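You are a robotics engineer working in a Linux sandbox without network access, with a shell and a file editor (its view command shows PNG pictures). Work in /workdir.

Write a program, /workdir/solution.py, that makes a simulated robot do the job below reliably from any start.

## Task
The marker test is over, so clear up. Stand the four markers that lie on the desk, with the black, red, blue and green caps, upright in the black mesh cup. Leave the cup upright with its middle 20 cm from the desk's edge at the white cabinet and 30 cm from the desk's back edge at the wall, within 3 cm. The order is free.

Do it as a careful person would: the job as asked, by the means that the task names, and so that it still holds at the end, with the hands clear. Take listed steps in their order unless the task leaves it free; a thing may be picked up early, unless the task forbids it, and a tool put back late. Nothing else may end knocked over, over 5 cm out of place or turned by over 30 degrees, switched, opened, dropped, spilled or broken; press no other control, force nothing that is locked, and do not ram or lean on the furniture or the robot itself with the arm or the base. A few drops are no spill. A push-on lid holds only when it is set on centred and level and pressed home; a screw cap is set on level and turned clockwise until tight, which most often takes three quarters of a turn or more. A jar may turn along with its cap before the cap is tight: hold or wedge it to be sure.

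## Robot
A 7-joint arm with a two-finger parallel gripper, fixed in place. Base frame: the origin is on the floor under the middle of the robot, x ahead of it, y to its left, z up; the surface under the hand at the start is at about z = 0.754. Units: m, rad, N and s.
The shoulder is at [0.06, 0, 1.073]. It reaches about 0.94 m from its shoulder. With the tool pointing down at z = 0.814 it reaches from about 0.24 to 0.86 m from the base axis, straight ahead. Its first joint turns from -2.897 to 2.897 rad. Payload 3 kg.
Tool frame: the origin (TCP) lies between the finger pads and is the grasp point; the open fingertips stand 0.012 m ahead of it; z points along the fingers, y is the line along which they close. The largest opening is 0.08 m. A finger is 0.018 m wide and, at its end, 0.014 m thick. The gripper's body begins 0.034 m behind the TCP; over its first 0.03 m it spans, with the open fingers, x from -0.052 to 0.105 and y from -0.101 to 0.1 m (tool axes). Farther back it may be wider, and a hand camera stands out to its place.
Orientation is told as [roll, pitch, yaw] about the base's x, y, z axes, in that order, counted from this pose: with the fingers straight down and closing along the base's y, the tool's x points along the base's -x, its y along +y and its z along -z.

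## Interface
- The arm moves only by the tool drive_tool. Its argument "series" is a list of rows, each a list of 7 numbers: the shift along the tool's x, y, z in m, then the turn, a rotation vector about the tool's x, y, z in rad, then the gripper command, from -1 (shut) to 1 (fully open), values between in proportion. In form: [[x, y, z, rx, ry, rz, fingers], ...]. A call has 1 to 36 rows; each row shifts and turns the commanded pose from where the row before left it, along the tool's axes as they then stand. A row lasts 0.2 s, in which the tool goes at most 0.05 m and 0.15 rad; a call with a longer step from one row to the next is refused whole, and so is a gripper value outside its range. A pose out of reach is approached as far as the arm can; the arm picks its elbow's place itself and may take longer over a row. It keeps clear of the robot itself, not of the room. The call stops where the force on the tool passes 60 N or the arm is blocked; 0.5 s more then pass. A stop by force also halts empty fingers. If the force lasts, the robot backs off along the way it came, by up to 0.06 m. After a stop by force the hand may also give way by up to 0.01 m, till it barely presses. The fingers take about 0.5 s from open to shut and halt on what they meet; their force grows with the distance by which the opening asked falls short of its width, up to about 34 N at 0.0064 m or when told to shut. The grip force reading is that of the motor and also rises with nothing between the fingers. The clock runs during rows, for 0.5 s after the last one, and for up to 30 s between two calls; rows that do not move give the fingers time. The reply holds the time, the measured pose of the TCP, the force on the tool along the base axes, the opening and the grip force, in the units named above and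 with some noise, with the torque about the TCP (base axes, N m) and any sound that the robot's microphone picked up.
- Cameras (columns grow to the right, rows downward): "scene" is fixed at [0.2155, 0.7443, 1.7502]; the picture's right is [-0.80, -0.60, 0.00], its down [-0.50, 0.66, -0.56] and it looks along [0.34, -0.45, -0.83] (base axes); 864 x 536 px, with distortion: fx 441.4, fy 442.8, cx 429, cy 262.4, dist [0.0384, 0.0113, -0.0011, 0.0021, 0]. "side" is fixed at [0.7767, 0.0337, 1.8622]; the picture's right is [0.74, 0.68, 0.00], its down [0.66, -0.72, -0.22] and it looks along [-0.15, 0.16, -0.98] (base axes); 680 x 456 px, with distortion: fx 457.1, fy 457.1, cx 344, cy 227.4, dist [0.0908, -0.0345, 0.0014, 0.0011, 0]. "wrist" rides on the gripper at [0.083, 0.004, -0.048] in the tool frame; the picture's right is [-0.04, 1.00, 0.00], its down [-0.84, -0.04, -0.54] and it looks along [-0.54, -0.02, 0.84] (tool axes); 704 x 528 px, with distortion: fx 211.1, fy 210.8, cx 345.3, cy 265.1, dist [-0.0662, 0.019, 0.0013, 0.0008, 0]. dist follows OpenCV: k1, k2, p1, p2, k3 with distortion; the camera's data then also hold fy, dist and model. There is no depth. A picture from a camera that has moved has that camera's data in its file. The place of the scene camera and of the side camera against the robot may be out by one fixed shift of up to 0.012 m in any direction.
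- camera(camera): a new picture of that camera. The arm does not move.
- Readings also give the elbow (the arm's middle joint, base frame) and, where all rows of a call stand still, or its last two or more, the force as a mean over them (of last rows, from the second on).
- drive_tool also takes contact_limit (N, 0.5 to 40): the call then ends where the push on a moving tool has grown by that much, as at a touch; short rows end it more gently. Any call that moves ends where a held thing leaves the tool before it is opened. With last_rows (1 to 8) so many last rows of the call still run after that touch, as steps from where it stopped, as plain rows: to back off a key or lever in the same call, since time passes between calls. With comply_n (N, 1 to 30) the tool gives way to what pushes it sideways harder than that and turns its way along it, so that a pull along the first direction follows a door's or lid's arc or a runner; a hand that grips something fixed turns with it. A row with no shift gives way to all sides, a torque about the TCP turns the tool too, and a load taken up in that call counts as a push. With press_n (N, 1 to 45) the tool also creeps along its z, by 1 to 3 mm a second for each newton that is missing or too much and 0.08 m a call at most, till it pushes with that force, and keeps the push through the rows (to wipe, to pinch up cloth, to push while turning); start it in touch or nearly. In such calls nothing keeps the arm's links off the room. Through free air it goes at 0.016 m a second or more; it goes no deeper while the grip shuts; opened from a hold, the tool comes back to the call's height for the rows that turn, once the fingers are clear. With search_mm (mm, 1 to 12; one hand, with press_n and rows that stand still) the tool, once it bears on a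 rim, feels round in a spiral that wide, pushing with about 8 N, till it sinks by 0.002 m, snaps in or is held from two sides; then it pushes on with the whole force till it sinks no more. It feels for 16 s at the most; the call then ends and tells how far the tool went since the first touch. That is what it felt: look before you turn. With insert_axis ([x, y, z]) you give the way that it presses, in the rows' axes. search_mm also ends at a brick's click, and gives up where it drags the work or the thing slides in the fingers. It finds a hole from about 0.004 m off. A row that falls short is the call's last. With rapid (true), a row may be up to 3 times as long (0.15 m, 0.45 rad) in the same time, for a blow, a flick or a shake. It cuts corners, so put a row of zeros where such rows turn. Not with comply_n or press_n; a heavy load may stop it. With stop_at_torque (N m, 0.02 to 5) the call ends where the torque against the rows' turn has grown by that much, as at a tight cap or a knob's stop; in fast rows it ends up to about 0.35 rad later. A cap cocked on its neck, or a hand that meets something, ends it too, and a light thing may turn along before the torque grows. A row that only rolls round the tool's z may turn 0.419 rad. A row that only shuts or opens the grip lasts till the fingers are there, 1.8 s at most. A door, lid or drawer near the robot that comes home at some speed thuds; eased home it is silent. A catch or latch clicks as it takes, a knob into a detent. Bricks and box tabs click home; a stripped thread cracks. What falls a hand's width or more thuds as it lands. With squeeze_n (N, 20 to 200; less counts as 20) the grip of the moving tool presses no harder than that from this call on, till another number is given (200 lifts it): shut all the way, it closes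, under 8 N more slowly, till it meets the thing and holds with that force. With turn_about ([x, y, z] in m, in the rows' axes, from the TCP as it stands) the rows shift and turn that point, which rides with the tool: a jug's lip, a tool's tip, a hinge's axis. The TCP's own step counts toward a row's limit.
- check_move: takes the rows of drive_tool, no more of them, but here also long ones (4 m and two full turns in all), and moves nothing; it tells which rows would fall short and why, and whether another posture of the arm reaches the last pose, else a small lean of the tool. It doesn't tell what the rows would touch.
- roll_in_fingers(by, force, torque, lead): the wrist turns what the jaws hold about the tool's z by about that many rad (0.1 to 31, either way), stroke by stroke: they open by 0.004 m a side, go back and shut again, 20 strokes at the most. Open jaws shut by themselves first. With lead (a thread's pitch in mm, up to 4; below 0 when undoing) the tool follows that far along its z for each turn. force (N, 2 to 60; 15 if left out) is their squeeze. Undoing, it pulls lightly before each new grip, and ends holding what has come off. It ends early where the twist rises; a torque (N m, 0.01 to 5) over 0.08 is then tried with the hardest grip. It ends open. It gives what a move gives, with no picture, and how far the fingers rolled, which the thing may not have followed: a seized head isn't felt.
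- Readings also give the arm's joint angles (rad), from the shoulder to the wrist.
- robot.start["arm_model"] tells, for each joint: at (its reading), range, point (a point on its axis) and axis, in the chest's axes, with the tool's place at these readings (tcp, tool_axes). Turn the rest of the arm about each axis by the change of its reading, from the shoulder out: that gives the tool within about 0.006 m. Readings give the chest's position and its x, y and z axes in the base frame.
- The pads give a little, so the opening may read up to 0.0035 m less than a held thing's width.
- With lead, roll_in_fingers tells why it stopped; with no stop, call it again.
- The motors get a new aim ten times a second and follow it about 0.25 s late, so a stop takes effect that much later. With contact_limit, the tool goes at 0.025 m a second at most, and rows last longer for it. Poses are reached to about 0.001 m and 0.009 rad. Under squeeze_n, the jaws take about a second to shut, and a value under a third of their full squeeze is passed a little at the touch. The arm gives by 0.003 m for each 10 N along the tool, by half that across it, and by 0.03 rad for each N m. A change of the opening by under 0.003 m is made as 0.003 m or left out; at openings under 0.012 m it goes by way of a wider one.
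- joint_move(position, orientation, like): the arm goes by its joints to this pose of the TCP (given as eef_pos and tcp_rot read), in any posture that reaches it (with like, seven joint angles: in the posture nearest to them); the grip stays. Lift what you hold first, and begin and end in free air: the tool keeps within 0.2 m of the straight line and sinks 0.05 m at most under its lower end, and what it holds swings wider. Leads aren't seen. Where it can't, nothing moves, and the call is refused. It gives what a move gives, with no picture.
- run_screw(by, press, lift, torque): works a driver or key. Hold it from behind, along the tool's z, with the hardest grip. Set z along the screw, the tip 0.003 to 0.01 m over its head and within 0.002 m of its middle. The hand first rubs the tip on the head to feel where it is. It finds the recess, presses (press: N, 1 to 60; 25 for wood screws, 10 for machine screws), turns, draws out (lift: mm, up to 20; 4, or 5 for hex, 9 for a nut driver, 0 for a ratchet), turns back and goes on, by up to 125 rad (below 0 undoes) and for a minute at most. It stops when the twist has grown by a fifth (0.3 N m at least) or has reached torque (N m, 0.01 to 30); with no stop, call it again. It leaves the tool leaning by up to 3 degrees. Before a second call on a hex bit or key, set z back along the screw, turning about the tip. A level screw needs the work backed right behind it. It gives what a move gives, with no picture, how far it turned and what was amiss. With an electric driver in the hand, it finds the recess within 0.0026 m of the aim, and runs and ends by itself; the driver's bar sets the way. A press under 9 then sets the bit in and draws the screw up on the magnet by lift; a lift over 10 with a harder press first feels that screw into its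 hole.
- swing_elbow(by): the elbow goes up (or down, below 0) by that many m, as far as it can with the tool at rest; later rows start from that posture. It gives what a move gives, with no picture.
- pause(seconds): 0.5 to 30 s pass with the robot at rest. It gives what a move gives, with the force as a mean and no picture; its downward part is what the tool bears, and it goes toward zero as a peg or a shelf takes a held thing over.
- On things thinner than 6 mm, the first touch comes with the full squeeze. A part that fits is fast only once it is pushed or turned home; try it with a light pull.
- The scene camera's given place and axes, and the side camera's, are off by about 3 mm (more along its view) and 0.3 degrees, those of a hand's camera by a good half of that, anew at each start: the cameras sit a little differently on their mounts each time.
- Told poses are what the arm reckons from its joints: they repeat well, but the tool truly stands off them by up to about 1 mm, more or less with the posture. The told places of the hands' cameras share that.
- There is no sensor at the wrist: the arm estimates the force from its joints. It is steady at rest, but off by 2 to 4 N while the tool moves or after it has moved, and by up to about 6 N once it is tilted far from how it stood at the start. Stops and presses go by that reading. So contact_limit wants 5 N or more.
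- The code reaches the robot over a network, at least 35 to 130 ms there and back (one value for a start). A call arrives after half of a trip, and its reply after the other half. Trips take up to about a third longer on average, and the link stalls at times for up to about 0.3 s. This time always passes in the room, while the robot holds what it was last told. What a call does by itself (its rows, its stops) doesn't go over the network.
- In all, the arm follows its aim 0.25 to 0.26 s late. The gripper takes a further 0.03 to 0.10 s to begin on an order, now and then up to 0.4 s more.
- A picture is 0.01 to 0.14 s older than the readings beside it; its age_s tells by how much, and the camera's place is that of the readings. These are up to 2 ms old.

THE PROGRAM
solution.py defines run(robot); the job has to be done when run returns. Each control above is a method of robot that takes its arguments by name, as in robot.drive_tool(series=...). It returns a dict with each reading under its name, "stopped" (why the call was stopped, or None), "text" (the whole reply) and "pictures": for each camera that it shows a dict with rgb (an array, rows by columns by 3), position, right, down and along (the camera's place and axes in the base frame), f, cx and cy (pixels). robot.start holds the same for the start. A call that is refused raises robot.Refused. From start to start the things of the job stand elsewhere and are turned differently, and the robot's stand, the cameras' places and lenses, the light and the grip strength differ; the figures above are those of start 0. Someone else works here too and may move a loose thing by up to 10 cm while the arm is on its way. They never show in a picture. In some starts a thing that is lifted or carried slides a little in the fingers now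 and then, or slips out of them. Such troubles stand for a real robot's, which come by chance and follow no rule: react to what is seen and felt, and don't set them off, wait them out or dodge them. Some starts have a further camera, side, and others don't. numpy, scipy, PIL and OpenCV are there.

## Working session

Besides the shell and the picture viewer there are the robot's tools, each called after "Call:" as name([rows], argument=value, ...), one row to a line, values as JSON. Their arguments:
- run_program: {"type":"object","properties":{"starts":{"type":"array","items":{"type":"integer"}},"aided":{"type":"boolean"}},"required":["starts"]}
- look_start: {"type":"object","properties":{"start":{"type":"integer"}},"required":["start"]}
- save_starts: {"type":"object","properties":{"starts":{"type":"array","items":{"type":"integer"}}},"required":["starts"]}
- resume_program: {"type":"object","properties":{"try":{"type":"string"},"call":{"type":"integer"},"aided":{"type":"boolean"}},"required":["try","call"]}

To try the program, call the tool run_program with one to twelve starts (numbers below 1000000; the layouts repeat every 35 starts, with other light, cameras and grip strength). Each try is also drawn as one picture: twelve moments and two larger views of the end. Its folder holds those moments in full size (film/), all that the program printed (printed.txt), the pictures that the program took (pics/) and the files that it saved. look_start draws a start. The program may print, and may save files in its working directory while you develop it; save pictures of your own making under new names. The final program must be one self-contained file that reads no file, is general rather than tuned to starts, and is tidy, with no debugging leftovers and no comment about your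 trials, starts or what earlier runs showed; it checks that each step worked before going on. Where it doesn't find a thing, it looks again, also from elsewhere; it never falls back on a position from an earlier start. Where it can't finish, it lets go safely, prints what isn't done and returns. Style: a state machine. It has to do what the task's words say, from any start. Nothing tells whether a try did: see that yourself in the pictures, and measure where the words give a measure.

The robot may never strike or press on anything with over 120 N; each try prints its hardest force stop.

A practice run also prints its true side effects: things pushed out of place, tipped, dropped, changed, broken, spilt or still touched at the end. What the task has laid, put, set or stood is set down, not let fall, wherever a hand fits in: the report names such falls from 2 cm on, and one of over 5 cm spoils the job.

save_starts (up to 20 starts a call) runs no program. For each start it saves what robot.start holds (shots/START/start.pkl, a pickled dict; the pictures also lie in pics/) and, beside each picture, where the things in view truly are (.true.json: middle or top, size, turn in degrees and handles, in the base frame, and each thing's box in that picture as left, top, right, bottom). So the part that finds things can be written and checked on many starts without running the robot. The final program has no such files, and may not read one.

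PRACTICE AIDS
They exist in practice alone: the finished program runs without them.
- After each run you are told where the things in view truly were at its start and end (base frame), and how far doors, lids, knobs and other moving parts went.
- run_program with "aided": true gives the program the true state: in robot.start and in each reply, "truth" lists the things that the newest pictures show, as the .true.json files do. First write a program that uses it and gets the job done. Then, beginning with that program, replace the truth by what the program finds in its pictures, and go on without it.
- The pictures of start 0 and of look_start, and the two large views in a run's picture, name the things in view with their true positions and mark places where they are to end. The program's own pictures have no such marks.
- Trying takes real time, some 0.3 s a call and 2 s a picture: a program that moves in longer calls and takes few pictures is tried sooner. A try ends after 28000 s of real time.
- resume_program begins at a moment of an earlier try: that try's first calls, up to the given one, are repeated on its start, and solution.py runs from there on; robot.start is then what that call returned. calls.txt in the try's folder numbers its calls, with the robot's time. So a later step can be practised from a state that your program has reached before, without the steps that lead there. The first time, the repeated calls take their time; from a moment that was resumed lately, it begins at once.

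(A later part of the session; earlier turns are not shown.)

```bash
cd /workdir && cat src/2_vision.py src/25_more.py
```

```text
# ---------------------------------------------------------------------------------------------
# Seeing
# ---------------------------------------------------------------------------------------------

class View:
    """An undistorted picture with its camera, and its colours measured against the desk's wood."""

    def __init__(self, picture, hidden_by=()):
        self.eye = np.asarray(picture["position"], float)
        self.axes = np.array([picture["right"], picture["down"], picture["along"]], float).T
        self.focal = np.array([picture["f"], picture.get("fy", picture["f"])], float)
        self.centre = np.array([picture["cx"], picture["cy"]], float)
        rgb = np.asarray(picture["rgb"], np.float32)
        matrix = np.vstack([np.c_[np.diag(self.focal), self.centre], UP])
        maps = cv2.initUndistortRectifyMap(matrix, np.asarray(picture.get("dist", np.zeros(5)), float),
                                           None, matrix, rgb.shape[1::-1], cv2.CV_32FC1)
        self.visible = cv2.remap(np.ones(rgb.shape[:2], np.float32), *maps, cv2.INTER_NEAREST)
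        self.hide(hidden_by)
        rgb = cv2.remap(rgb, *maps, cv2.INTER_LINEAR, borderMode=cv2.BORDER_REPLICATE)
        self.classify(cv2.GaussianBlur(rgb, (0, 0), 0.7) + 3)

    def hide(self, solids):
        """Leave out the part of the picture that these convex solids cover."""
        for corners in solids:
            pixels = self.project(corners)
            pixels = pixels[np.abs(pixels).max(axis=1) < 2e4]
            if len(pixels) > 2:
                cv2.fillConvexPoly(self.visible, cv2.convexHull(pixels.astype(np.int32)), 0)
        self.visible = cv2.erode(self.visible, np.ones((5, 5)), borderValue=0)

    def classify(self, rgb):
        red, green, blue = cv2.split(rgb)
        logs = np.log(np.stack([red / green, (red + green) / (2 * blue), (red + green + blue) / 3]))
        plain = logs[:, (np.abs(logs[0]) < 0.3) & (logs[2] > np.median(logs[2]) - 0.5) & (self.visible > 0)]
        wood = plain[:, plain[1] > np.percentile(plain[1], 95) - 0.18]
        reference = [np.median(wood[0]), np.median(wood[1]), np.percentile(wood[2], 70)]
        self.redness, self.yellowness, self.light = logs - np.float32(reference)[:, None, None]
        self.closed_light = cv2.morphologyEx(self.light, cv2.MORPH_OPEN, np.ones((5, 5)))  # fills the mesh's holes
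        self.caps = {"red": ramp(self.redness, 0.25, 0.6),
                     "green": ramp(self.redness, -0.25, -0.55) * ramp(self.yellowness, -0.9, -0.65),
                     "blue": ramp(self.yellowness, -0.65, -0.95)}
        colourless = 1 - np.max(list(self.caps.values()), axis=0)
        woody = ramp(self.yellowness, -0.27, -0.1)
        self.caps["black"] = ramp(self.light + 0.6 * woody, -0.6, -1.1) * colourless
        self.wood = woody * colourless * ramp(self.light, -1.7, -1.2)
        self.white = (1 - woody) * colourless * ramp(self.light, -1.3, -0.6)

    def project(self, points):
        local = (points - self.eye) @ self.axes
        depth = local[..., 2:]
        return np.where(depth > 0.002, local[..., :2] / np.maximum(depth, 0.002) * self.focal + self.centre, -1e5)

    def faces(self, point):
        return unit(point - self.eye) @ self.axes[:, 2] > 0.6

    def cast(self, pixels, height):
        """Where the rays through these pixels meet a level plane."""
        rays = np.c_[(pixels - self.centre) / self.focal, np.ones(len(pixels))] @ self.axes.T
        return self.eye + rays * ((height - self.eye[2]) / np.minimum(rays[:, 2:], -1e-3))

    def read(self, image, points):
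        return read_pixels(image, self.project(points))


def read_pixels(image, pixels):
    return map_coordinates(image, [pixels[..., 1], pixels[..., 0]], order=1, cval=0.0)


def wood_in_plane(view, height, cell=0.004):
    """The wood that a view shows in a level plane: points on it, its border and the border's normals."""
    steps = np.arange(-1.3, 1.3, cell)
    grid = lattice(steps, steps, [height]).reshape(len(steps), len(steps), 3)
    pixels = view.project(grid)
    wood = (read_pixels(view.wood * view.visible, pixels) > 0.5).astype(np.uint8)
    _, patches = cv2.connectedComponents(cv2.morphologyEx(wood, cv2.MORPH_OPEN, np.ones((5, 5))))
    steep = unit(view.eye - grid)[..., 2] > 0.45
    largest = 1 + np.argmax(np.bincount(patches[steep], minlength=2)[1:])
    wood = cv2.GaussianBlur((patches == largest).astype(np.float32), (0, 0), 2)
    seen = cv2.erode(read_pixels(view.visible, pixels), np.ones((9, 9)), borderValue=0) > 0.99
    border = seen & steep & (np.abs(wood - 0.5) < 0.12)
    normals = -np.stack([*np.gradient(wood), np.zeros_like(wood)], axis=-1)
    return grid[steep & (wood > 0.5)][::17], grid[border], unit(normals[border])


def find_desk(views, height, rough=False):
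    """The desk's frame from its edges at the wall and at the cabinet, or None.

    The back edge is the long one away from the robot, and the cabinet is at its right-hand end.
    For a rough answer, the edge at the cabinet may be taken where the wood in view ends.
    """
    wood, border, normals = map(np.concatenate, zip(*(wood_in_plane(view, height) for view in views)))
    if len(wood) < 200:
        return None

    def edge(outward, nearest, farthest):
        facing = border[(normals @ outward > 0.95) & (border @ outward > np.percentile(wood @ outward, 90))]
        counts, bins = np.histogram(facing @ outward, np.arange(nearest, farthest, 0.004))
        peak = bins[np.argmax(gaussian_filter1d(counts.astype(float), 1.5))] + 0.002
        return facing[np.abs(facing @ outward - peak) < 0.009]

    back, side = max(((edge(level(heading), 0.55, 1.3), edge(level(heading - np.pi / 2), -0.6, 0.7))
                      for heading in np.arange(-np.pi, np.pi, 0.01)),
                     key=lambda edges: len(edges[0]) * (len(edges[1]) + 100))
    if len(back) < 60 or (len(side) < 60 and not rough):
        return None
    spread = back - back.mean(axis=0)
    if len(side) >= 60:
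        spread = np.vstack([spread, (side - side.mean(axis=0)) @ turn(UP, np.pi / 2).T])
    outward = np.r_[np.linalg.svd(spread[:, :2], full_matrices=False)[2][1], 0]
    axes = turn(UP, heading_of(outward * np.sign(outward @ back[0])))
    end = np.median(side @ axes[:, 1]) if len(side) >= 60 else np.percentile(wood @ axes[:, 1], 2)
    return Pose(axes @ [np.median(back @ axes[:, 0]), end, height], axes)


def silhouette(view, points):
    """The convex outline of these points in a view: corners, sides and outward normals."""
    pixels = view.project(points)
    corners = pixels[cv2.convexHull(pixels.astype(np.float32), returnPoints=False)[:, 0]]
    sides = np.roll(corners, -1, axis=0) - corners
    return corners, sides, unit(sides[:, ::-1] * [1, -1])


def across_outline(view, points, offsets, count):
    """Pixels at these offsets (px, outwards) from evenly spaced places around a silhouette."""
    corners, sides, normals = silhouette(view, points)
    lengths = np.linalg.norm(sides, axis=1) + 1e-9
    ends = np.cumsum(lengths)
    way = np.linspace(0, ends[-1], count, endpoint=False)
    side = np.searchsorted(ends, way, side="right")
    places = corners[side] + sides[side] * (1 - (ends[side] - way) / lengths[side])[:, None]
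    return places[:, None] + normals[side][:, None] * offsets[:, None]


def edges_near(view, points, reach, contrast):
    """The clearest edge within reach (px) of each of a row of places around a silhouette.

    Returns the edges that were found and the number of places that the view shows.
    """
    offsets = np.arange(-reach - 2, reach + 2.1, 0.25)
    probes = across_outline(view, points, offsets, 120)
    shown = read_pixels(view.visible, probes) > 0.99

    def step(image):
        return gaussian_filter1d(read_pixels(image, probes), 3, axis=1, order=1, mode="nearest") * 12

    strength = contrast(view, step) * shown
    best = np.argmax(strength * np.exp(-0.5 * (offsets / reach) ** 2), axis=1)
    rows = np.arange(len(best))
    counted = shown[:, len(offsets) // 2]
    return probes[rows, best][counted & (strength[rows, best] > 0.1)], counted.sum()


def darker_inside(view, step):
    return step(np.exp(0.5 * view.closed_light))


def other_colour(view, step):
    return np.linalg.norm([step(view.redness), step(view.yellowness), 0.15 * step(view.light)], axis=0)


def fit_outline(view, shapes, guess, spread, reaches, contrast):
    """Adjust the parameters of shapes() until the silhouettes of its solids lie on edges in the view.

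    spread tells how far each parameter may be off, reaches (m) how far to look in each round.
    Returns the parameters and the share of the shown outlines that an edge confirms.
    """
    guess, spread = np.asarray(guess, float), np.asarray(spread, float)
    change = np.zeros(len(guess))
    scale = view.focal[0] / np.linalg.norm(shapes(guess)[0].mean(axis=0) - view.eye)

    def misses(change, found):
        for points, (edges, _) in zip(shapes(guess + change * spread), found):
            corners, _, normals = silhouette(view, points)
            yield (edges @ normals.T - np.sum(corners * normals, axis=1)).max(axis=1)

    for reach in reaches:
        found = [edges_near(view, points, max(2.0, reach * scale), contrast)
                 for points in shapes(guess + change * spread)]
        change = least_squares(lambda c: np.concatenate([*misses(c, found), c]), change, loss="cauchy",
                               f_scale=max(1.0, reach * scale / 3), max_nfev=25).x
    confirmed = np.sum(np.abs(np.concatenate([*misses(change, found)])) < max(1.5, 0.7 * reaches[-1] * scale))
    return guess + change * spread, confirmed / max(50, sum(shown for _, shown in found))


def spots_under(view, mask, desk, height, spacing):
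    """Evenly thinned places in the work area, at a height over the desk, that the mask covers."""
    spots = view.cast(np.c_[columns, rows], desk.place[2] + height)
    x, y, _ = desk.to_local(spots).T
    spots = spots[(x > -DESK_DEPTH) & (x < 0) & (y > 0) & (flat_length(spots) < 1.1)]
    return spots[np.unique(np.round(spots / spacing), axis=0, return_index=True)[1]]


def find_cup(view, desk, expected=None):
    """The middle of the upright cup's foot, or None."""
    spots = spots_under(view, view.light * view.visible < -1.2, desk, 0, 0.006)
    body = spots[:, None] + np.vstack([radius * circle(12) + height * UP for radius, height in
                                       ((0.012, 0), (0.03, 0), (0.036, 0.05), (0.04, 0.097))])
    away = np.arctan2(*(spots - view.eye)[:, 1::-1].T)[:, None]
    around = np.concatenate([spots[:, None] + 0.06 * level(away + angles) + height * UP for height, angles in
                             ((0.04, [-1.6, 1.6]), (0.07, [-1.6, 1.6]), (0.11, np.linspace(-1.6, 1.6, 6)))], axis=1)
    dark = cv2.GaussianBlur(ramp(view.closed_light, -0.5, -1.5), (0, 0), 1) * view.visible

    def darkness(points, fewest):
        return view.read(dark, points).sum(axis=1) / np.maximum(view.read(view.visible, points).sum(axis=1), fewest)

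    scores = darkness(body, 36) - darkness(around, 3)
    guesses = [] if expected is None else [expected]
    while len(guesses) < 3 and scores.max(initial=0) > 0.3:
        guesses.append(spots[np.argmax(scores)])
        scores[flat_length(spots - guesses[-1]) < 0.015] = 0
    rings = Rod(desk.place[2] * UP, UP).rings(CUP_OUTLINE)
    fits = [fit_outline(view, lambda p: [rings + np.r_[p, 0]], guess[:2], (0.01, 0.01),
                        (0.012, 0.006, 0.003, 0.003), darker_inside) for guess in guesses if view.faces(guess)]
    place, confirmed = max(fits, key=lambda fit: fit[1], default=(None, 0))
    return np.r_[place, desk.place[2]] if confirmed > 0.6 else None


def shows_cup_floor(view, cup):
    """Whether what a view from above shows of the place of the cup's floor is dark enough to be that floor."""
    floor = cup + np.vstack([radius * circle(24) for radius in np.arange(0.005, 0.036, 0.005)])
    return view.read(ramp(view.light, -1.0, -1.5) * view.visible, floor).sum() >= 0.3 * view.read(view.visible, floor).sum()


def lying_marker(desk, x, y, heading):
    """A marker that lies on the desk with the middle of its cap at x, y."""
    axis = level(heading)
    return Rod(np.array([x, y, desk.place[2] + MARKER_RADIUS]) - CAP_MIDDLE * axis, axis)


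def find_marker(view, desk, colour):
    """The marker with this cap as it lies on the desk, or None."""
    cap = view.caps[colour] * view.visible
    spots = spots_under(view, cap > 0.4, desk, MARKER_RADIUS, 0.003)
    spots = spots[view.read(cap, spots[:, None] + 0.028 * circle(12)).mean(axis=1) < 0.45]
    if len(spots) == 0:
        return None
    spots = spots[::len(spots) // 600 + 1]
    headings = np.arange(-np.pi, np.pi, 0.05)

    def strip(image, alongs, aside):
        offsets = level(headings)[:, None] * alongs[:, None] + aside * level(headings + np.pi / 2)[:, None]
        return view.read(image, spots[:, None, None] + offsets).mean(axis=2)

    def ridge(image, alongs):
        middle = strip(image, alongs, 0)
        return middle, middle - np.maximum(strip(image, alongs, 0.019), strip(image, alongs, -0.019))

    _, cap_ridge = ridge(cap, np.linspace(-0.013, 0.013, 5))
    barrel, barrel_ridge = ridge(view.white * view.visible, np.linspace(-0.122, -0.022, 11))
    scores = np.minimum(cap_ridge, 1.5 * barrel) + 0.7 * barrel_ridge - 0.3 * strip(cap, np.array([0.027, -0.024]), 0)
    spot, heading = np.unravel_index(np.argmax(scores), scores.shape)
    if scores[spot, heading] < 0.4:
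        return None
    best, confirmed = fit_outline(view, lambda p: [lying_marker(desk, *p).rings(MARKER_OUTLINE)],
                                  (*spots[spot, :2], headings[heading]), (0.005, 0.005, 0.05),
                                  (0.006, 0.003, 0.002), other_colour)
    return lying_marker(desk, *best) if confirmed > 0.5 else None


def any_change(view, step):
    return np.linalg.norm([step(view.redness), step(view.yellowness), 0.6 * step(view.light)], axis=0)


def find_held(view, tool, colour, expected):
    """How a marker sits in the fingers, in the tool's frame, or None.

    The camera looks along it, so its cap's end and its foot show as arcs on opposite sides.
    """
    grip = -expected.foot @ expected.axis

    def marker(changes):
        slide, pivot, deeper, aside = np.split(np.asarray(changes), 4, axis=-1)
        axis = np.cos(pivot) * expected.axis + np.sin(pivot) * np.cross(Y, expected.axis)
        return Rod(expected.at(grip) + deeper * UP + aside * Y - (grip + slide) * axis, axis)

    changes = lattice(np.arange(-0.009, 0.04, 0.003), np.arange(-0.4, 0.4, 0.01), np.arange(-0.003, 0.0041, 0.001),
                      np.arange(-0.003, 0.0031, 0.0015))
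    feet, axes = marker(changes)
    angles = np.linspace(-1.5, 1.5, 9)[:, None]
    arcs = np.cos(angles) * np.cross(Y, axes)[:, None] + np.sin(angles) * Y

    def step_across(centres, inner, outer):
        pixels = [view.project(tool.to_base(centres[:, None] + radius * arcs)) for radius in (inner, outer)]
        return lambda image: (read_pixels(image, pixels[0]) - read_pixels(image, pixels[1])).reshape(-1, 3, 3).mean(2)

    at_top = step_across(feet + MARKER_LENGTH * axes, -0.006, -0.0078)
    top = (at_top(view.caps[colour]) + np.tanh(any_change(view, at_top) / 0.4)).mean(axis=1) / 2
    foot = np.tanh(any_change(view, step_across(feet, 0.0052, 0.0092)) / 0.12) @ [0.25, 0.5, 0.25]
    scores = top + foot - np.abs(changes) @ [6, 0.8, 15, 0]
    if top[np.argmax(scores)] < 0.3:
        return None
    best, confirmed = fit_outline(view, lambda p: [marker(p).carried_by(tool).rings(MARKER_OUTLINE)],
                                  changes[np.argmax(scores)], (0.002, 0.02, 0.001, 0.002), (0.0012, 0.001), any_change)
    return marker(best * [1, 1, 1, 0]) if confirmed > 0.4 else None


def find_inside(views, cup, colour):
    """The marker with this cap as it stands in the cup, freely or against the rim, or None."""
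    def floor(spacing):
        steps = np.arange(-0.032, 0.033, spacing)
        spots = lattice(steps, steps, [CUP_FLOOR])
        return cup + spots[flat_length(spots) < 0.033]

    free, props = floor(0.002), cup + 0.032 * circle(72) + CUP_HEIGHT * UP
    leaning = floor(0.004)
    feet = np.vstack([free, np.repeat(leaning, len(props), axis=0)])
    axes = np.vstack([np.tile(UP, (len(free), 1)), unit(props - leaning[:, None]).reshape(-1, 3)])

    def strip(view, image, heights, aside):
        across = aside * unit(np.cross(axes, feet - view.eye))[:, None]
        line = feet[:, None] + heights[:, None] * axes[:, None]
        return (view.read(image, line + across) + view.read(image, line - across)).mean(axis=1) / 2

    def ridge(view, image, heights):
        image = cv2.GaussianBlur(image * view.visible, (0, 0), 1.2)
        return strip(view, image, heights, 0.004) - 0.4 * strip(view, image, heights, 0.011)

    cap = np.mean([ridge(view, view.caps[colour], np.linspace(0.112, 0.146, 6)) for view in views], axis=0)
    barrel = np.mean([ridge(view, view.white, np.linspace(0.02, 0.1, 9)) for view in views], axis=0)
    best = np.argmax(cap + barrel + 0.08 * (axes[:, 2] == 1))
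    LAST[:] = cap[best], barrel[best]
    return Rod(feet[best], axes[best]) if cap[best] > 0.35 and barrel[best] > 0.08 else None
LAST = []
```

```bash
cd /workdir && cat src/3_arm.py src/4_room.py
```

```text
# ---------------------------------------------------------------------------------------------
# Moving
# ---------------------------------------------------------------------------------------------

TOUCH_FORCE = 6
CREEP = 0.0015


class Trouble(Exception):
    """A step did not work out."""


class Chain:
    """The arm's kinematics."""

    def __init__(self, start):
        model = {name: np.asarray(values, float) for name, values in start["arm_model"].items()}
        chest = Pose(np.asarray(start["chest position"], float), np.asarray(start["chest axes"], float).T)
        self.rest = model["at"]
        self.lowest = model["range"][:, 0] + [0.1, 0.1, 0.1, 0.45, 0.4, 0.08, 0.15]
        self.highest = model["range"][:, 1] - [0.1, 0.1, 0.1, 0.05, 0.4, 0.08, 0.15]
        self.points = chest.to_base(model["point"])
        self.axes = unit(model["axis"] @ chest.axes.T)
        self.tool = Pose(chest.to_base(model["tcp"]),
                         Rotation.from_matrix(chest.axes @ model["tool_axes"].T).as_matrix())

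    def bearing(self, point):
        return heading_of(point - self.points[0])

    def forward(self, angles):
        """The tool's pose, and a point on each joint's axis and that axis, at these joint angles."""
        link, points, axes = Pose(np.zeros(3), np.eye(3)), [], []
        for point, axis, angle in zip(self.points, self.axes, angles - self.rest):
            points.append(link.to_base(point))
            axes.append(link.axes @ axis)
            rotation = turn(axis, angle)
            link = Pose(link.to_base(point - rotation @ point), link.axes @ rotation)
        return Pose(link.to_base(self.tool.place), link.axes @ self.tool.axes), np.array(points), np.array(axes)

    def solve(self, pose, seed):
        """Joint angles near the seed that come closest to a pose, and whether they reach it."""
        damping = np.diag([1, 1, 8, 1, 1, 1, 1]) * 1e-4
        angles = np.clip(seed, self.lowest, self.highest)
        for _ in range(60):
            tool, points, axes = self.forward(angles)
            miss = np.r_[pose.place - tool.place, 0.3 * rotation_vector(pose.axes @ tool.axes.T)]
            if np.linalg.norm(miss) < 3e-4:
                return angles, True
            slopes = np.hstack([np.cross(axes, tool.place - points), 0.3 * axes])
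            step = np.linalg.solve(slopes @ slopes.T + damping, slopes @ miss)
            slopes[((angles <= self.lowest) & (step < 0)) | ((angles >= self.highest) & (step > 0))] = 0
            step = np.linalg.solve(slopes @ slopes.T + damping, slopes @ miss)
            if np.abs(step).max() < 2e-4:
                break
            angles = np.clip(angles + step * min(1, 0.3 / np.abs(step).max()), self.lowest, self.highest)
        return angles, False

    def posture(self, pose, near):
        """Comfortable joint angles for a pose, or None where it is out of reach."""
        seeds = [near] + [np.array([self.bearing(pose.place), 0.5, 0, 1.8, roll, pitch, spin])
                          for (roll, pitch), spin in product(((0, 0.8), (0, -0.3), (-1.4, 1), (1.4, 1)), (0, -2.2))]
        found = [angles for angles, reached in (self.solve(pose, seed) for seed in seeds) if reached]
        return min(found, default=None, key=lambda angles:
                   1.5 * angles[2] ** 2 + 0.5 * angles[4] ** 2 + 0.4 * np.linalg.norm(angles - near))


class Arm:
    """The robot's controls, with the pose last commanded (aim) and the latest readings."""

    def __init__(self, robot):
        self.robot = robot
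        self.chain = Chain(robot.start)
        self.note(robot.start)
        self.aim = self.pose
        self.opening = WIDE_OPEN

    def note(self, reply):
        self.pose = Pose(np.asarray(reply["eef_pos"], float),
                         Rotation.from_euler("xyz", reply["tcp_rot"]).as_matrix() @ DOWNWARD)
        self.angles = np.asarray(reply["joint angles"], float)
        self.width = float(reply["width"])
        self.stopped = reply.get("stopped")

    def look(self, camera="wrist"):
        solids = finger_solids(self.width) + [PALM]
        return View(self.robot.camera(camera=camera)["pictures"][camera], map(self.pose.to_base, solids))

    def drive(self, rows, **options):
        fingers = 2 * self.opening / WIDE_OPEN - 1
        self.note(self.robot.drive_tool(series=[[*map(float, row), float(fingers)] for row in rows], **options))

    def set_fingers(self, opening, **options):
        if opening != self.opening:
            self.opening = min(opening, WIDE_OPEN)
            self.drive(np.zeros((1, 6)), **options)

    def glide(self, pose, step=0.02, **options):
        """Go in a straight line, by this step in each row. Tells whether the tool arrived unhindered."""
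        start, way = self.aim, pose.place - self.aim.place
        twist = rotation_vector(start.axes.T @ pose.axes)
        count = int(np.clip(np.ceil(max(np.linalg.norm(way) / step, np.linalg.norm(twist) / 0.08)), 1, 36))
        self.drive([np.r_[way @ start.axes @ Rotation.from_rotvec(twist * row / count).as_matrix(), twist] / count
                    for row in range(count)], **options)
        arrived = not self.stopped and np.linalg.norm(self.pose.place - pose.place) < 0.004
        self.aim = pose if arrived else self.pose
        return arrived

    def feel_towards(self, pose, step=0.004):
        """Glide, but stop at a touch."""
        return self.glide(pose, step, contact_limit=TOUCH_FORCE)

    def rise(self, by, step=0.02):
        return self.glide(self.aim.shifted(by * UP), step)

    def travel(self, pose, clearance):
        """Go to a pose by the joints, on a way where clearance(joint angles) stays large enough."""
        end = self.chain.posture(pose, self.angles)
        if end is None or clearance(end) < 0.003:
            raise Trouble("the hand cannot get to a place that it needs")
        needed = min(0.025, clearance(self.angles) - 0.004, clearance(end) - 0.004)
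        for stops in self.ways_to(pose, end):
            legs = zip([self.angles] + stops, stops)
            if all(clearance(angles) >= needed for leg in legs for angles in np.linspace(*leg, 16)):
                for angles in stops:
                    self.move_joints(pose if angles is end else self.chain.forward(angles)[0], angles)
                return
        raise Trouble("there is no clear way for the arm")

    def ways_to(self, pose, end):
        """Lists of postures that lead to the end, from the most direct one to those over a high arch."""
        def between(share, lift):
            seed = self.angles + share * (end - self.angles)
            place = self.pose.place + share * (pose.place - self.pose.place) + lift * UP
            return self.chain.solve(Pose(place, self.chain.forward(seed)[0].axes), seed)[0]

        shares = np.linspace(0, 1, 2 + int(np.abs(end - self.angles).max() / 0.9))
        for lift in (0, 0.04, 0.08):
            yield [between(share, lift) for share in shares[1:-1]] + [end]
        for lift in (0.04, 0.08, 0.14, 0.22):
            yield [between(share, lift) for share in shares] + [end]

    def move_joints(self, pose, angles):
        orientation = Rotation.from_matrix(pose.axes @ DOWNWARD.T).as_euler("xyz")
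        self.note(self.robot.joint_move(position=pose.place.tolist(), orientation=orientation.tolist(),
                                        like=angles.tolist()))
        self.aim = self.pose if self.stopped else pose
        if self.stopped:
            raise Trouble(f"the arm stopped on its way: {self.stopped}")


# ---------------------------------------------------------------------------------------------
# Planning
# ---------------------------------------------------------------------------------------------

CABINET_GAP, CABINET_HEIGHT = 0.08, 0.12
CUP_OPENING, MARKER_OPENING, RELEASE_OPENING = 0.03, 0.038, 0.023
BARREL_GRIP, GRIP_TILT = 0.1, 0.26
CUP_APPROACH, MARKER_APPROACH, OVER_CUP = 0.05, 0.045, 0.175

# For standing a marker in the cup, the hand comes from the side: at this angle from the line
# between shoulder and cup. SLOTS are the markers' spots, along and across that heading.
SIDEWAYS = -1.15
SLOTS = ((0.012, 0.021, 0), (0.012, -0.021, 0), (-0.013, 0.021, 0), (-0.013, -0.021, 0))


class Room:
    """What is known of the desk and the things on it, and the grasps that fit among them."""

    def __init__(self, chain):
        self.chain = chain
        self.desk = None
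        self.cup = None
        self.lying = {}
        self.inside = {}

    @property
    def goal(self):
        return self.desk.to_base(CUP_GOAL)

    def furniture_gap(self, points):
        if self.desk is None:
            return points[:, 2] - ROUGH_DESK_HEIGHT - CABINET_HEIGHT
        x, y, z = self.desk.to_local(points).T
        return np.min([z, -x, np.maximum(y + CABINET_GAP, z - CABINET_HEIGHT)], axis=0)

    def balls(self, with_cup=True):
        """The cup's wall and the markers in it as balls: their centres and radii."""
        balls = [np.empty((0, 4))]
        for marker in self.inside.values():
            centres = marker.at(np.linspace(0.005, MARKER_LENGTH - 0.005, 24))
            balls.append(np.c_[centres, np.full(len(centres), MARKER_RADIUS)])
        if with_cup and self.cup is not None:
            centres = Rod(self.cup, UP).rings(np.linspace((0.01, 0.04), (CUP_HEIGHT - 0.002, CUP_WALL), 4))
            balls.append(np.c_[centres, np.full(len(centres), CUP_RADIUS - CUP_WALL)])
        balls = np.concatenate(balls)
        return balls[:, :3], balls[:, 3]

    def hand_clearance(self, tool, opening, with_cup=True):
        centres, radii = self.balls(with_cup)
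        return min(self.furniture_gap(tool.to_base(np.concatenate(hand_solids(opening)))).min(),
                   (hand_gap(tool.to_local(centres), opening) - radii).min(initial=1))

    def clearance(self, angles, opening, held):
        """The least distance of the arm, the hand and a held marker from everything known."""
        tool, joints, _ = self.chain.forward(angles)
        links = np.array([joints[3], (joints[3] + joints[5]) / 2, joints[5], joints[6]])
        gaps = [self.hand_clearance(tool, opening), (self.furniture_gap(links) - [0.1, 0.11, 0.12, 0.06]).min()]
        if held is not None:
            marker, (centres, radii) = held.carried_by(tool), self.balls()
            gaps.append(self.furniture_gap(marker.at(np.array([0, MARKER_LENGTH]))).min() - MARKER_RADIUS)
            gaps.append((marker.gap(centres) - radii).min(initial=1))
        return min(gaps)

    def in_reach(self, first, *further):
        """Whether the arm gets to a pose, and from there to the further ones in the same posture."""
        angles = self.chain.posture(first, self.chain.rest)
        return angles is not None and all(self.chain.solve(pose, angles)[1] for pose in further)

    def cup_grasp(self):
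        """A pose with one finger on each side of the cup's wall, as upright as reach and room allow."""
        grasps = []
        for swerve, tilt, side in product(np.arange(-1.5, 1.6, 0.25), (0, 0.2, 0.4, 0.55, 0.7), (1, -1)):
            axes = hand_axes(self.chain.bearing(self.cup) + swerve, tilt)
            depth = min(0.013, 0.034 * np.cos(tilt) - 0.02 * np.sin(tilt) - 0.006)
            pose = Pose(self.cup + side * CUP_WALL * axes[:, 1] + (CUP_HEIGHT - depth) * UP, axes)
            room = min(0.025, self.hand_clearance(pose, CUP_OPENING, with_cup=False))
            grasps.append((tilt + 0.8 * abs(swerve) - 0.02 * side - 80 * room, pose))
        for _, pose in sorted(grasps, key=lambda grasp: grasp[0]):
            if self.in_reach(pose.backed(CUP_APPROACH), pose, pose.shifted(self.goal - self.cup)):
                return pose
        raise Trouble("the cup is out of reach")

    def marker_grasp(self, marker, grip=BARREL_GRIP, swerve=0.0, tilt=GRIP_TILT):
        """The pose that takes a lying marker this far from its foot, or None where it doesn't fit."""
        axes = hand_axes(heading_of(-marker.axis) + swerve, tilt)
        height = (-np.concatenate(finger_solids(0)) @ axes[2]).max() + 0.001
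        pose = Pose(marker.at(grip), axes).backed((height - MARKER_RADIUS) / np.cos(tilt))
        fits = (self.hand_clearance(pose.shifted(0.008 * UP), MARKER_OPENING) > 0.008
                and self.in_reach(pose.shifted(MARKER_APPROACH * UP), pose))
        return pose if fits else None

    def any_marker_grasp(self, marker):
        """Some grasp that will do for laying an awkwardly placed marker elsewhere."""
        choices = product((0.07, 0.125, 0.02), (0, 0.3, -0.3, 0.6, -0.6), (0, np.pi), (0, -0.3, -0.6, -0.8))
        for grip, swerve, flip, tilt in sorted(choices, key=lambda choice: 2 * abs(choice[1]) - choice[3]):
            pose = self.marker_grasp(marker, grip, swerve + flip, tilt)
            if pose is not None:
                return pose
        raise Trouble("a marker lies where the hand cannot take it")

    def resting_pose(self, grasp, held):
        """Where to lay a held marker so that the usual grasp fits."""
        marker = held.carried_by(grasp)
        spots = self.desk.to_base(lattice(np.arange(-0.6, -0.42, 0.04), np.arange(0.3, 0.65, 0.04), [0]))
        for spot, swerve in product(spots[np.argsort(flat_length(spots - grasp.place))], (0, 0.6, -0.6)):
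            laid = lying_marker(self.desk, *spot[:2], self.chain.bearing(spot) + np.pi + swerve)
            line = laid.at(np.linspace(0, MARKER_LENGTH, 15))
            if (flat_length(line - self.goal).min() < 0.1 or flat_length(spot) > 0.75
                    or any(other.gap(line).min() < 0.045 for other in self.lying.values())):
                continue
            axes = turn(UP, heading_of(laid.axis) - heading_of(marker.axis)) @ grasp.axes
            pose = Pose(np.r_[(laid.foot - axes @ held.foot)[:2], grasp.place[2]], axes)
            if (self.marker_grasp(laid) is not None and self.in_reach(pose.shifted(MARKER_APPROACH * UP), pose)
                    and self.hand_clearance(pose.shifted(0.008 * UP), MARKER_OPENING) > 0.008):
                return pose
        raise Trouble("there is no free place to lay the marker down")

    def facing_cup(self, swerve, back, height):
        """A pose of the sideways hand from which its camera looks at the cup."""
        for heading in self.chain.bearing(self.cup) + swerve + np.arange(SIDEWAYS, -SIDEWAYS, 0.2):
            pose = Pose(self.cup - back * level(heading) + height * UP,
                        hand_axes(heading + np.pi, GRIP_TILT - np.pi / 2))
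            if self.hand_clearance(pose, WIDE_OPEN) > 0.015 and self.in_reach(pose):
                return pose
        raise Trouble("the hand cannot face the cup")

    def standing_pose(self, held, spot, heading, height):
        """The pose that holds a marker upright this high over a spot in the cup, or as low as the rim allows."""
        axes = turn_onto(held.axis, UP)
        axes = turn(UP, heading - heading_of(axes[:, 2])) @ axes
        pose = Pose(spot + height * UP - axes @ held.foot, axes)
        lowest = pose.to_base(np.concatenate(finger_solids(0) + [PALM]))[:, 2].min()
        return pose.shifted(max(0, self.cup[2] + CUP_HEIGHT + 0.003 - lowest) * UP)

    def place_in_cup(self, held, blocked):
        """A spot of the cup's floor with a free way down for the held marker, and the hand's heading for it."""
        steps = np.arange(-0.027, 0.028, 0.003)
        usual = self.chain.bearing(self.cup) + SIDEWAYS
        offsets = np.vstack([SLOTS, lattice(steps, steps, [0])])
        offsets = offsets[flat_length(offsets) < 0.0285]
        spots = self.cup + offsets @ turn(UP, usual).T
        centres, radii = self.balls()
        shaft = (flat_length(spots[:, None] - centres) - radii - MARKER_RADIUS).min(axis=1)
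        liking = -0.05 * flat_length(offsets - SLOTS[len(self.inside)])
        for spot in blocked:
            liking -= 0.01 * (flat_length(spots - spot) < 0.01)
        high = centres[:, 2] > self.cup[2] + 0.08
        choices = []
        for swerve in (0, 0.25, -0.25, 0.5, -0.5, 1.9, 2.15, 2.4):
            tool = self.standing_pose(held, self.cup, usual + swerve, 0)
            if not self.in_reach(tool.shifted(OVER_CUP * UP), tool):
                continue
            around = centres[high] - (spots - self.cup)[:, None]
            hand = np.min([(hand_gap(tool.to_local(around - lift * UP), RELEASE_OPENING) - radii[high]).min(axis=1)
                           for lift in (0.002, 0.017, 0.032)], axis=0)
            scores = np.minimum(np.minimum(shaft, hand), 0.004) + liking - 0.0015 * abs(swerve)
            choices.append((scores.max(), spots[np.argmax(scores)], usual + swerve))
        if not choices:
            raise Trouble("the cup cannot be reached from the side")
        return max(choices, key=lambda choice: choice[0])[1:]
```

```bash
cd /workdir && cat src/5_job.py src/dev.py src/hook_topple.py
```

```text
# ---------------------------------------------------------------------------------------------
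# The job
# ---------------------------------------------------------------------------------------------

# Places of the tool, in the desk's frame, from which its camera overlooks the desk.
LOOKOUTS = ((-0.36, 0.28, 0.33), (-0.52, 0.42, 0.33), (-0.52, 0.16, 0.33), (-0.36, 0.55, 0.33))
# Places of the tool for looking into the cup: turn about the cup, distance from it and height.
CUP_VIEWPOINTS = ((0, 0.05, 0.21), (-0.35, 0.14, 0.17), (0.4, 0.14, 0.17))
CUP_SQUEEZE, MARKER_SQUEEZE = 35, 22
CUP_LIFT = 0.03
LONGEST_SLIDE = 0.018  # how far a marker may slide down between the fingers as they open
MOST_VISITS, MOST_TROUBLES = 10, 12


class Job:
    """The state machine. Each state does one step, checks it and returns the next state."""

    def __init__(self, robot):
        self.robot = robot
        self.arm = Arm(robot)
        self.room = Room(self.arm.chain)
        self.fixed_cameras = [name for name in robot.start["pictures"] if name != "wrist"]
        self.survey_views = []
        self.desk_measured = False
        self.cup_in_hand = False
        self.colour = None
        self.grasp = None
        self.held = None
        self.doubted = None
        self.spot = None
        self.blocked = []

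    def run(self):
        state, visits, troubles = self.survey, Counter(), 0
        while state is not None:
            visits[state, self.colour] += 1
            if visits[state, self.colour] > MOST_VISITS or troubles > MOST_TROUBLES:
                state = self.give_up
            try:
                state = state()
            except (Trouble, self.robot.Refused) as trouble:
                print(f"{state.__name__}: {trouble}")
                troubles += 1
                state = None if state == self.give_up else self.recover

    # States

    def survey(self):
        """Find the desk's edges at the wall and at the cabinet."""
        views = [self.arm.look(camera) for camera in self.fixed_cameras]
        self.room.desk = find_desk(views, ROUGH_DESK_HEIGHT, rough=True)
        for heading in (0, 0.8, -0.8, -1.6, 1.6):
            if self.room.desk is None:
                self.travel(Pose(0.45 * level(heading) + (ROUGH_DESK_HEIGHT + 0.4) * UP, hand_axes(heading, 0)))
                views.append(self.arm.look())
                self.room.desk = find_desk(views, ROUGH_DESK_HEIGHT, rough=True)
        if self.room.desk is not None:
            self.survey_views = []
            for lookout in LOOKOUTS:
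                self.survey_views.append(self.overlook(lookout))
                desk = find_desk(self.survey_views, ROUGH_DESK_HEIGHT)
                if desk is not None:
                    self.room.desk = desk
                    return self.measure_desk
        raise Trouble("the desk's edges were not found")

    def measure_desk(self):
        """Feel the desk's height on bare wood, and work its edges out again for that height."""
        arm, room, view = self.arm, self.room, self.survey_views[-1]
        room.cup = find_cup(view, room.desk)
        spots = room.desk.to_base(lattice(np.arange(-0.55, -0.25, 0.02), np.arange(0.08, 0.45, 0.02), [0]))
        patch = lattice(np.linspace(-0.03, 0.03, 13), np.linspace(-0.03, 0.03, 13), [0])
        spots = spots[view.read(view.wood * view.visible, spots[:, None] + patch).mean(axis=1) > 0.95]
        poses = (Pose(spot + (FINGERTIP + 0.035) * UP, hand_axes(arm.chain.bearing(spot), 0))
                 for spot in spots[np.argsort(flat_length(spots - room.desk.to_base((-0.4, 0.28, 0))))])
        above = next((pose for pose in poses if room.hand_clearance(pose, WIDE_OPEN) > 0.03), None)
        if above is None:
            raise Trouble("there is no bare spot to feel the desk on")
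        self.travel(above)
        arm.set_fingers(0.015)
        touches = []
        while len(touches) < 2 or abs(touches[-1] - touches[-2]) > 0.001:
            if len(touches) > 6 or arm.pose.place[2] < above.place[2] - 0.08:
                raise Trouble("the desk's top was not felt")
            if not arm.feel_towards(arm.aim.shifted(-0.05 * UP), CREEP):
                touches.append(arm.pose.place[2] - FINGERTIP)
                arm.rise(0.005)
        arm.rise(0.05)
        room.desk = find_desk(self.survey_views, touches[-1]) or room.desk.shifted(
            (touches[-1] - room.desk.place[2]) * UP)
        self.desk_measured = True
        return self.take_stock

    def take_stock(self):
        """Look for the cup and for every marker that is not in it."""
        room = self.room
        cup, room.lying = None, {}
        for view in self.views_of_desk():
            if cup is None:
                cup = find_cup(view, room.desk)
            for colour in self.unseen_colours():
                marker = find_marker(view, room.desk, colour)
                if marker is not None:
                    room.lying[colour] = marker
            if cup is not None and not self.unseen_colours():
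                break
        if cup is None:
            raise Trouble("no upright cup was found")
        self.note_cup(cup)
        return self.choose if len(room.lying) == len(COLOURS) else self.inspect_cup

    def choose(self):
        """Decide what to do next: clear the cup's place, move the cup there, or fill it."""
        room = self.room
        if self.cup_is_placed():
            colours = list(room.lying)
        else:
            colours = [colour for colour, marker in room.lying.items() if marker.gap(room.goal) < CUP_RADIUS + 0.01]
            if not colours:
                return self.take_cup
        if not colours:
            return self.take_stock if self.unseen_colours() else self.final_check
        self.colour = min(colours, key=lambda colour: (room.marker_grasp(room.lying[colour]) is None,
                                                       room.lying[colour].gap(room.goal)))
        return self.take_marker

    def take_cup(self):
        """Close in on the cup, looking at it on the way, and grip its wall."""
        arm, room = self.arm, self.room
        arm.set_fingers(WIDE_OPEN)
        self.travel(room.cup_grasp().backed(0.12))
        cup = find_cup(arm.look(), room.desk, room.cup)
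        if cup is None:
            return self.take_stock
        if self.note_cup(cup) > 0.04:
            return self.take_cup
        self.grasp = room.cup_grasp()
        self.travel(self.grasp.backed(CUP_APPROACH))
        closer = find_cup(arm.look(), room.desk, cup)
        if (closer is None or flat_length(closer - cup) > 0.007) and self.first_doubt(cup):
            return self.take_cup
        arm.set_fingers(CUP_OPENING)
        if not self.approach(self.grasp):
            raise Trouble("the fingers met something on their way to the cup")
        arm.set_fingers(0, squeeze_n=CUP_SQUEEZE)
        self.cup_in_hand = 0.0006 < arm.width < 0.009
        if not self.cup_in_hand:
            raise Trouble("the fingers missed the cup's wall")
        return self.carry_cup

    def carry_cup(self):
        """Carry the cup low over the desk, set it down and see where it stands."""
        arm, room = self.arm, self.room
        if arm.rise(CUP_LIFT, 0.01):
            arm.glide(self.grasp.shifted(room.goal - room.cup + CUP_LIFT * UP))
        self.note_cup(room.cup + (arm.pose.place - self.grasp.place) * [1, 1, 0])
        self.set_cup_down()
        arm.set_fingers(WIDE_OPEN)
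        cup = find_cup(arm.look(), room.desk, room.cup)
        if cup is None:
            return self.take_stock
        self.note_cup(cup)
        return self.inspect_cup if room.inside else self.choose

    def take_marker(self):
        """Close in on the chosen marker, looking at it on the way, grip it and lift it."""
        arm, room = self.arm, self.room
        arm.set_fingers(MARKER_OPENING)
        former = room.lying[self.colour]
        self.travel((room.marker_grasp(former) or room.any_marker_grasp(former)).shifted(0.13 * UP))
        marker = find_marker(arm.look(), room.desk, self.colour)
        if marker is None:
            return self.take_stock
        room.lying[self.colour] = marker
        if marker.distance_to(former) > 0.04:
            return self.take_marker
        usual = room.marker_grasp(marker)
        self.grasp = usual or room.any_marker_grasp(marker)
        self.travel(self.grasp.shifted(MARKER_APPROACH * UP))
        closer = find_marker(arm.look(), room.desk, self.colour)
        if (closer is None or closer.distance_to(marker) > 0.011) and self.first_doubt(marker.foot):
            room.lying[self.colour] = closer or marker
            return self.take_marker
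        if not self.approach(self.grasp):
            raise Trouble(f"the fingers met something on their way to the {self.colour} marker")
        arm.set_fingers(0, squeeze_n=MARKER_SQUEEZE)
        if not self.holds_marker():
            raise Trouble(f"the fingers missed the {self.colour} marker")
        self.held, self.blocked = between_fingers(room.lying.pop(self.colour).seen_from(self.grasp)), []
        arm.rise(MARKER_APPROACH, 0.01)
        self.check_hold()
        return self.bring_marker if usual and self.cup_is_placed() else self.lay_marker_down

    def bring_marker(self):
        """Turn the marker upright beside the cup, and see that the cup is still there."""
        room = self.room
        self.travel(room.facing_cup(0, 0.18, 0.18))
        cup = find_cup(self.look_at_held(), room.desk, room.cup)
        if cup is None or self.note_cup(cup) > 0.012:
            raise Trouble("the cup is not where it was")
        return self.lower_marker

    def lower_marker(self):
        """Hold the marker over a free spot in the cup, correct for how it hangs, and lower it."""
        arm, room = self.arm, self.room
        self.spot, heading = room.place_in_cup(self.held, self.blocked)
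        self.travel(room.standing_pose(self.held, self.spot, heading, OVER_CUP))
        if not shows_cup_floor(self.look_at_held(), room.cup):
            return self.bring_marker
        above = room.standing_pose(self.held, self.spot, heading, OVER_CUP)
        arm.glide(above)
        self.approach(room.standing_pose(self.held, self.spot, heading, 0.018))
        self.check_hold()
        if self.foot_height() < LONGEST_SLIDE + 0.005 and shows_cup_floor(self.look_at_held(), room.cup):
            return self.release_marker
        self.blocked.append(self.spot)
        arm.glide(above, 0.01)
        return self.bring_marker

    def release_marker(self):
        """Set the marker straight once more, bring it down to the cup's floor and let go gently."""
        arm, room = self.arm, self.room
        self.approach(room.standing_pose(self.held, self.spot, heading_of(arm.aim.axes[:, 2]), 0), CREEP)
        arm.set_fingers(arm.width + 0.0035)
        arm.set_fingers(RELEASE_OPENING)
        self.held = None
        room.inside[self.colour] = Rod(self.spot + CUP_FLOOR * UP, UP)
        arm.rise(0.09, 0.006)
        return self.inspect_cup

    def lay_marker_down(self):
        """Lay the held marker on a free and handy part of the desk."""
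        arm, room = self.arm, self.room
        pose = room.resting_pose(self.grasp, self.held)
        self.travel(pose.shifted(MARKER_APPROACH * UP))
        self.check_hold()
        self.approach(pose)
        room.lying[self.colour] = self.held.carried_by(pose)
        arm.set_fingers(MARKER_OPENING)
        self.held = None
        arm.rise(MARKER_APPROACH, 0.01)
        return self.take_stock

    def inspect_cup(self):
        """See where the cup is, which markers are in it, and how they stand."""
        arm, room = self.arm, self.room
        arm.set_fingers(WIDE_OPEN)
        views = []
        for viewpoint in CUP_VIEWPOINTS:
            self.travel(room.facing_cup(*viewpoint))
            views.append(arm.look())
        cups = [cup for cup in (find_cup(view, room.desk, room.cup) for view in views) if cup is not None]
        if not cups or np.ptp(cups, axis=0).max() > 0.012:
            return self.take_stock
        room.cup = np.mean(cups, axis=0)
        found = {colour: find_inside(views, room.cup, colour) for colour in COLOURS if colour not in room.lying}
        room.inside = {colour: marker for colour, marker in found.items() if marker is not None}
        return self.choose

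    def final_check(self):
        """Take the hand away and make sure that the cup is still in its place."""
        cup = find_cup(self.overlook(LOOKOUTS[0]), self.room.desk, self.room.cup)
        if cup is None or self.note_cup(cup) > 0.012:
            return self.take_stock
        print("Done: the four markers stand in the cup, and the cup is in its place.")
        return None

    def recover(self):
        """Get the hand free after a step that failed."""
        if self.held is not None and self.holds_marker():
            return self.lay_marker_down
        self.free_hand()
        return self.take_stock if self.desk_measured else self.survey

    def give_up(self):
        """Say what is not done, and let go safely."""
        undone = [f"the {colour} marker is not in the cup" for colour in COLOURS if colour not in self.room.inside]
        if not (self.desk_measured and self.cup_is_placed()):
            undone.append("the cup is not in its place")
        print("Not done: " + ("; ".join(undone) or "the result could not be confirmed") + ".")
        if self.held is not None and self.holds_marker():
            for _ in range(4):
                if not self.arm.feel_towards(self.arm.aim.shifted(-0.1 * UP), 0.003):
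                    break
        self.free_hand()

    # Helpers

    def travel(self, pose):
        opening = self.arm.opening if self.held is None else RELEASE_OPENING
        self.arm.travel(pose, lambda angles: self.room.clearance(angles, opening, self.held))

    def approach(self, pose, step=0.004):
        """Feel towards a pose, until the tool is there or is stopped twice at one place. Tells which."""
        arm, left = self.arm, np.inf
        while not arm.feel_towards(pose, step):
            before, left = left, np.linalg.norm(arm.pose.place - pose.place)
            if left < 0.0025:
                break
            if left > before - 0.002:
                return False
            arm.glide(arm.aim.shifted(0.004 * unit(arm.aim.place - pose.place)))
        return True

    def overlook(self, lookout):
        desk = self.room.desk
        place = desk.to_base(lookout)
        place[:2] *= min(1, 0.72 / flat_length(place))
        self.travel(Pose(place, hand_axes(heading_of(desk.axes[:, 0]), -0.2)))
        self.arm.set_fingers(WIDE_OPEN)
        return self.arm.look()

    def views_of_desk(self):
        for lookout in LOOKOUTS:
            yield self.overlook(lookout)
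        for camera in self.fixed_cameras:
            yield self.arm.look(camera)

    def unseen_colours(self):
        return [colour for colour in COLOURS if colour not in self.room.lying and colour not in self.room.inside]

    def note_cup(self, cup):
        """Record the cup's place; its markers go with it. Returns how far it is from the former one."""
        room = self.room
        shift = np.zeros(3) if room.cup is None else cup - room.cup
        room.cup, room.inside = cup, {colour: marker.shifted(shift) for colour, marker in room.inside.items()}
        return flat_length(shift)

    def cup_is_placed(self):
        room = self.room
        return room.cup is not None and flat_length(room.cup - room.goal) < (0.02 if room.inside else 0.012)

    def first_doubt(self, place):
        """A close look didn't confirm a place. Tells whether that is new, and so worth another look from afar."""
        former, self.doubted = self.doubted, place
        return former is None or flat_length(place - former) > 0.005

    def look_at_held(self):
        """Measure the marker in the fingers. Returns the view with the marker left out."""
        self.check_hold()
        view = self.arm.look()
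        self.held = find_held(view, self.arm.pose, self.colour, self.held) or self.held
        view.hide([self.held.carried_by(self.arm.pose).rings(MARKER_OUTLINE)])
        return view

    def foot_height(self):
        return self.held.carried_by(self.arm.pose).foot[2] - self.room.cup[2] - CUP_FLOOR

    def holds_marker(self):
        return 0.011 < self.arm.width < 0.021

    def check_hold(self):
        if not self.holds_marker():
            raise Trouble(f"the {self.colour} marker slipped out of the fingers")

    def set_cup_down(self):
        arm = self.arm
        rest = arm.aim.shifted((self.grasp.place[2] - arm.aim.place[2] - 0.003) * UP)
        for _ in range(2):
            arm.feel_towards(rest, CREEP)
            arm.rise(0.001)
        arm.set_fingers(CUP_OPENING)
        self.cup_in_hand = False
        arm.glide(arm.aim.backed(0.11))

    def free_hand(self):
        arm = self.arm
        if self.cup_in_hand:
            self.set_cup_down()
            return
        self.held = None
        arm.set_fingers(max(arm.opening, RELEASE_OPENING, round(arm.width + 0.004, 3)))
        if arm.pose.place[2] < ROUGH_DESK_HEIGHT + 0.2:
            arm.rise(0.07, 0.01)


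def run(robot):
    Job(robot).run()


import json as _json, time as _time, traceback as _tb
_LOG=open('log.txt','w'); _META=[]; _S={'state':None,'job':None,'T':{}}
np.set_printoptions(precision=4,suppress=True,linewidth=220)
def _log(*a): print(*a,file=_LOG,flush=True)
def _rod(r): return None if r is None else [r.foot.tolist(),r.axis.tolist()]
class _Robot:
    def __init__(s,r): s.r=r; s.start=r.start; s.Refused=r.Refused; s.n=0
    def __getattr__(s,name):
        def call(**k):
            try: r=getattr(s.r,name)(**k)
            except s.Refused as e:
                _log('   REFUSED',name,e,k if name!='drive_tool' else ''); raise
            s.n+=1; j=_S['job']
            if name=='camera':
                a=j.arm
                _META.append(dict(tag=f"{_S['state']}:{j.colour}",n=s.n,cam=k['camera'],truth=r.get('truth',[]),pos=a.pose.place.tolist(),rot=Rotation.from_matrix(a.pose.axes@DOWNWARD.T).as_euler('xyz').tolist(),width=a.width,held=_rod(j.held),cup=None if j.room.cup is None else j.room.cup.tolist(),inside={c:_rod(m) for c,m in j.room.inside.items()},desk=None if j.room.desk is None else [j.room.desk.place.tolist(),j.room.desk.axes.tolist()]))
                _json.dump(_META,open('meta.json','w'))
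                ch=[]
                for t in r.get('truth',[]):
                    if 'centre' in t and t['name']!='marker cap':
                        v=(t['centre'],t.get('tilt'))
                        if _S['T'].get(t['name'])!=v: ch.append((t['name'][:5],*v))
                        _S['T'][t['name']]=v
                _log(f'  {s.n} PIC',k['camera'],ch)
            else:
                _log(f'  {s.n}',name[:5],r['time_s'],r['eef_pos'],'F',r['force'],'w',r['width'],r['grasp_force'],'q',np.round(r['joint angles'],2).tolist(),{a:b for a,b in k.items() if a in('contact_limit','squeeze_n')} or '',(r['stopped'] or '')[:110])
            return r
        return call
def _wrap(name):
    f=getattr(Job,name)
    def g(self):
        _S['state']=name; _log('STATE',name,self.colour,'cup',self.room.cup,'cpu',round(_time.process_time(),1))
        try: return f(self)
        except Trouble as e: _log('TROUBLE',e); raise
    g.__name__=name; setattr(Job,name,g)
_names=list(Job.__dict__)
for _n in _names[_names.index('survey'):_names.index('give_up')+1]: _wrap(_n)
def _wrapf(name):
    f=globals()[name]
    def g(*a,**k):
        r=f(*a,**k); _log('    ',name,[x for x in a if isinstance(x,str)],*((r.place,heading_of(r.axes[:,0])) if isinstance(r,Pose) else r if isinstance(r,tuple) else [r]),np.round(LAST,2) if name=='find_inside' and 'LAST' in globals() else ''); return r
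    globals()[name]=g
for _n in [n for n in list(globals()) if n.startswith('find_')]: _wrapf(_n)
def run(robot):
    _S['job']=j=Job(_Robot(robot))
    if '_hook' in globals(): _hook(j)
    try: j.run()
    except Exception: _log(_tb.format_exc()); raise
    _log('END goal',j.room.goal,'cup',j.room.cup)
def _hook(j):
    f=j.room.standing_pose; rng=np.random.default_rng(int(j.arm.pose.place[0]*1e4)+int(j.robot.start['pictures']['wrist']['f'])); L={c:(rng.uniform(0,6.3),rng.random()<0.75) for c in COLOURS}
    g=j.arm.rise
    def rise(by,step=0.02):
        if by==0.09 and L[j.colour][1]:
            g(0.015); h=heading_of(j.arm.aim.axes[:,2]); d=level(h+np.pi/2); d=d*np.sign(d@(j.room.cup-j.spot))*(1 if L[j.colour][0]<4.5 else -0.7)
            j.arm.feel_towards(j.arm.aim.shifted(0.022*d))
        return g(by,step)
    j.arm.rise=rise
```

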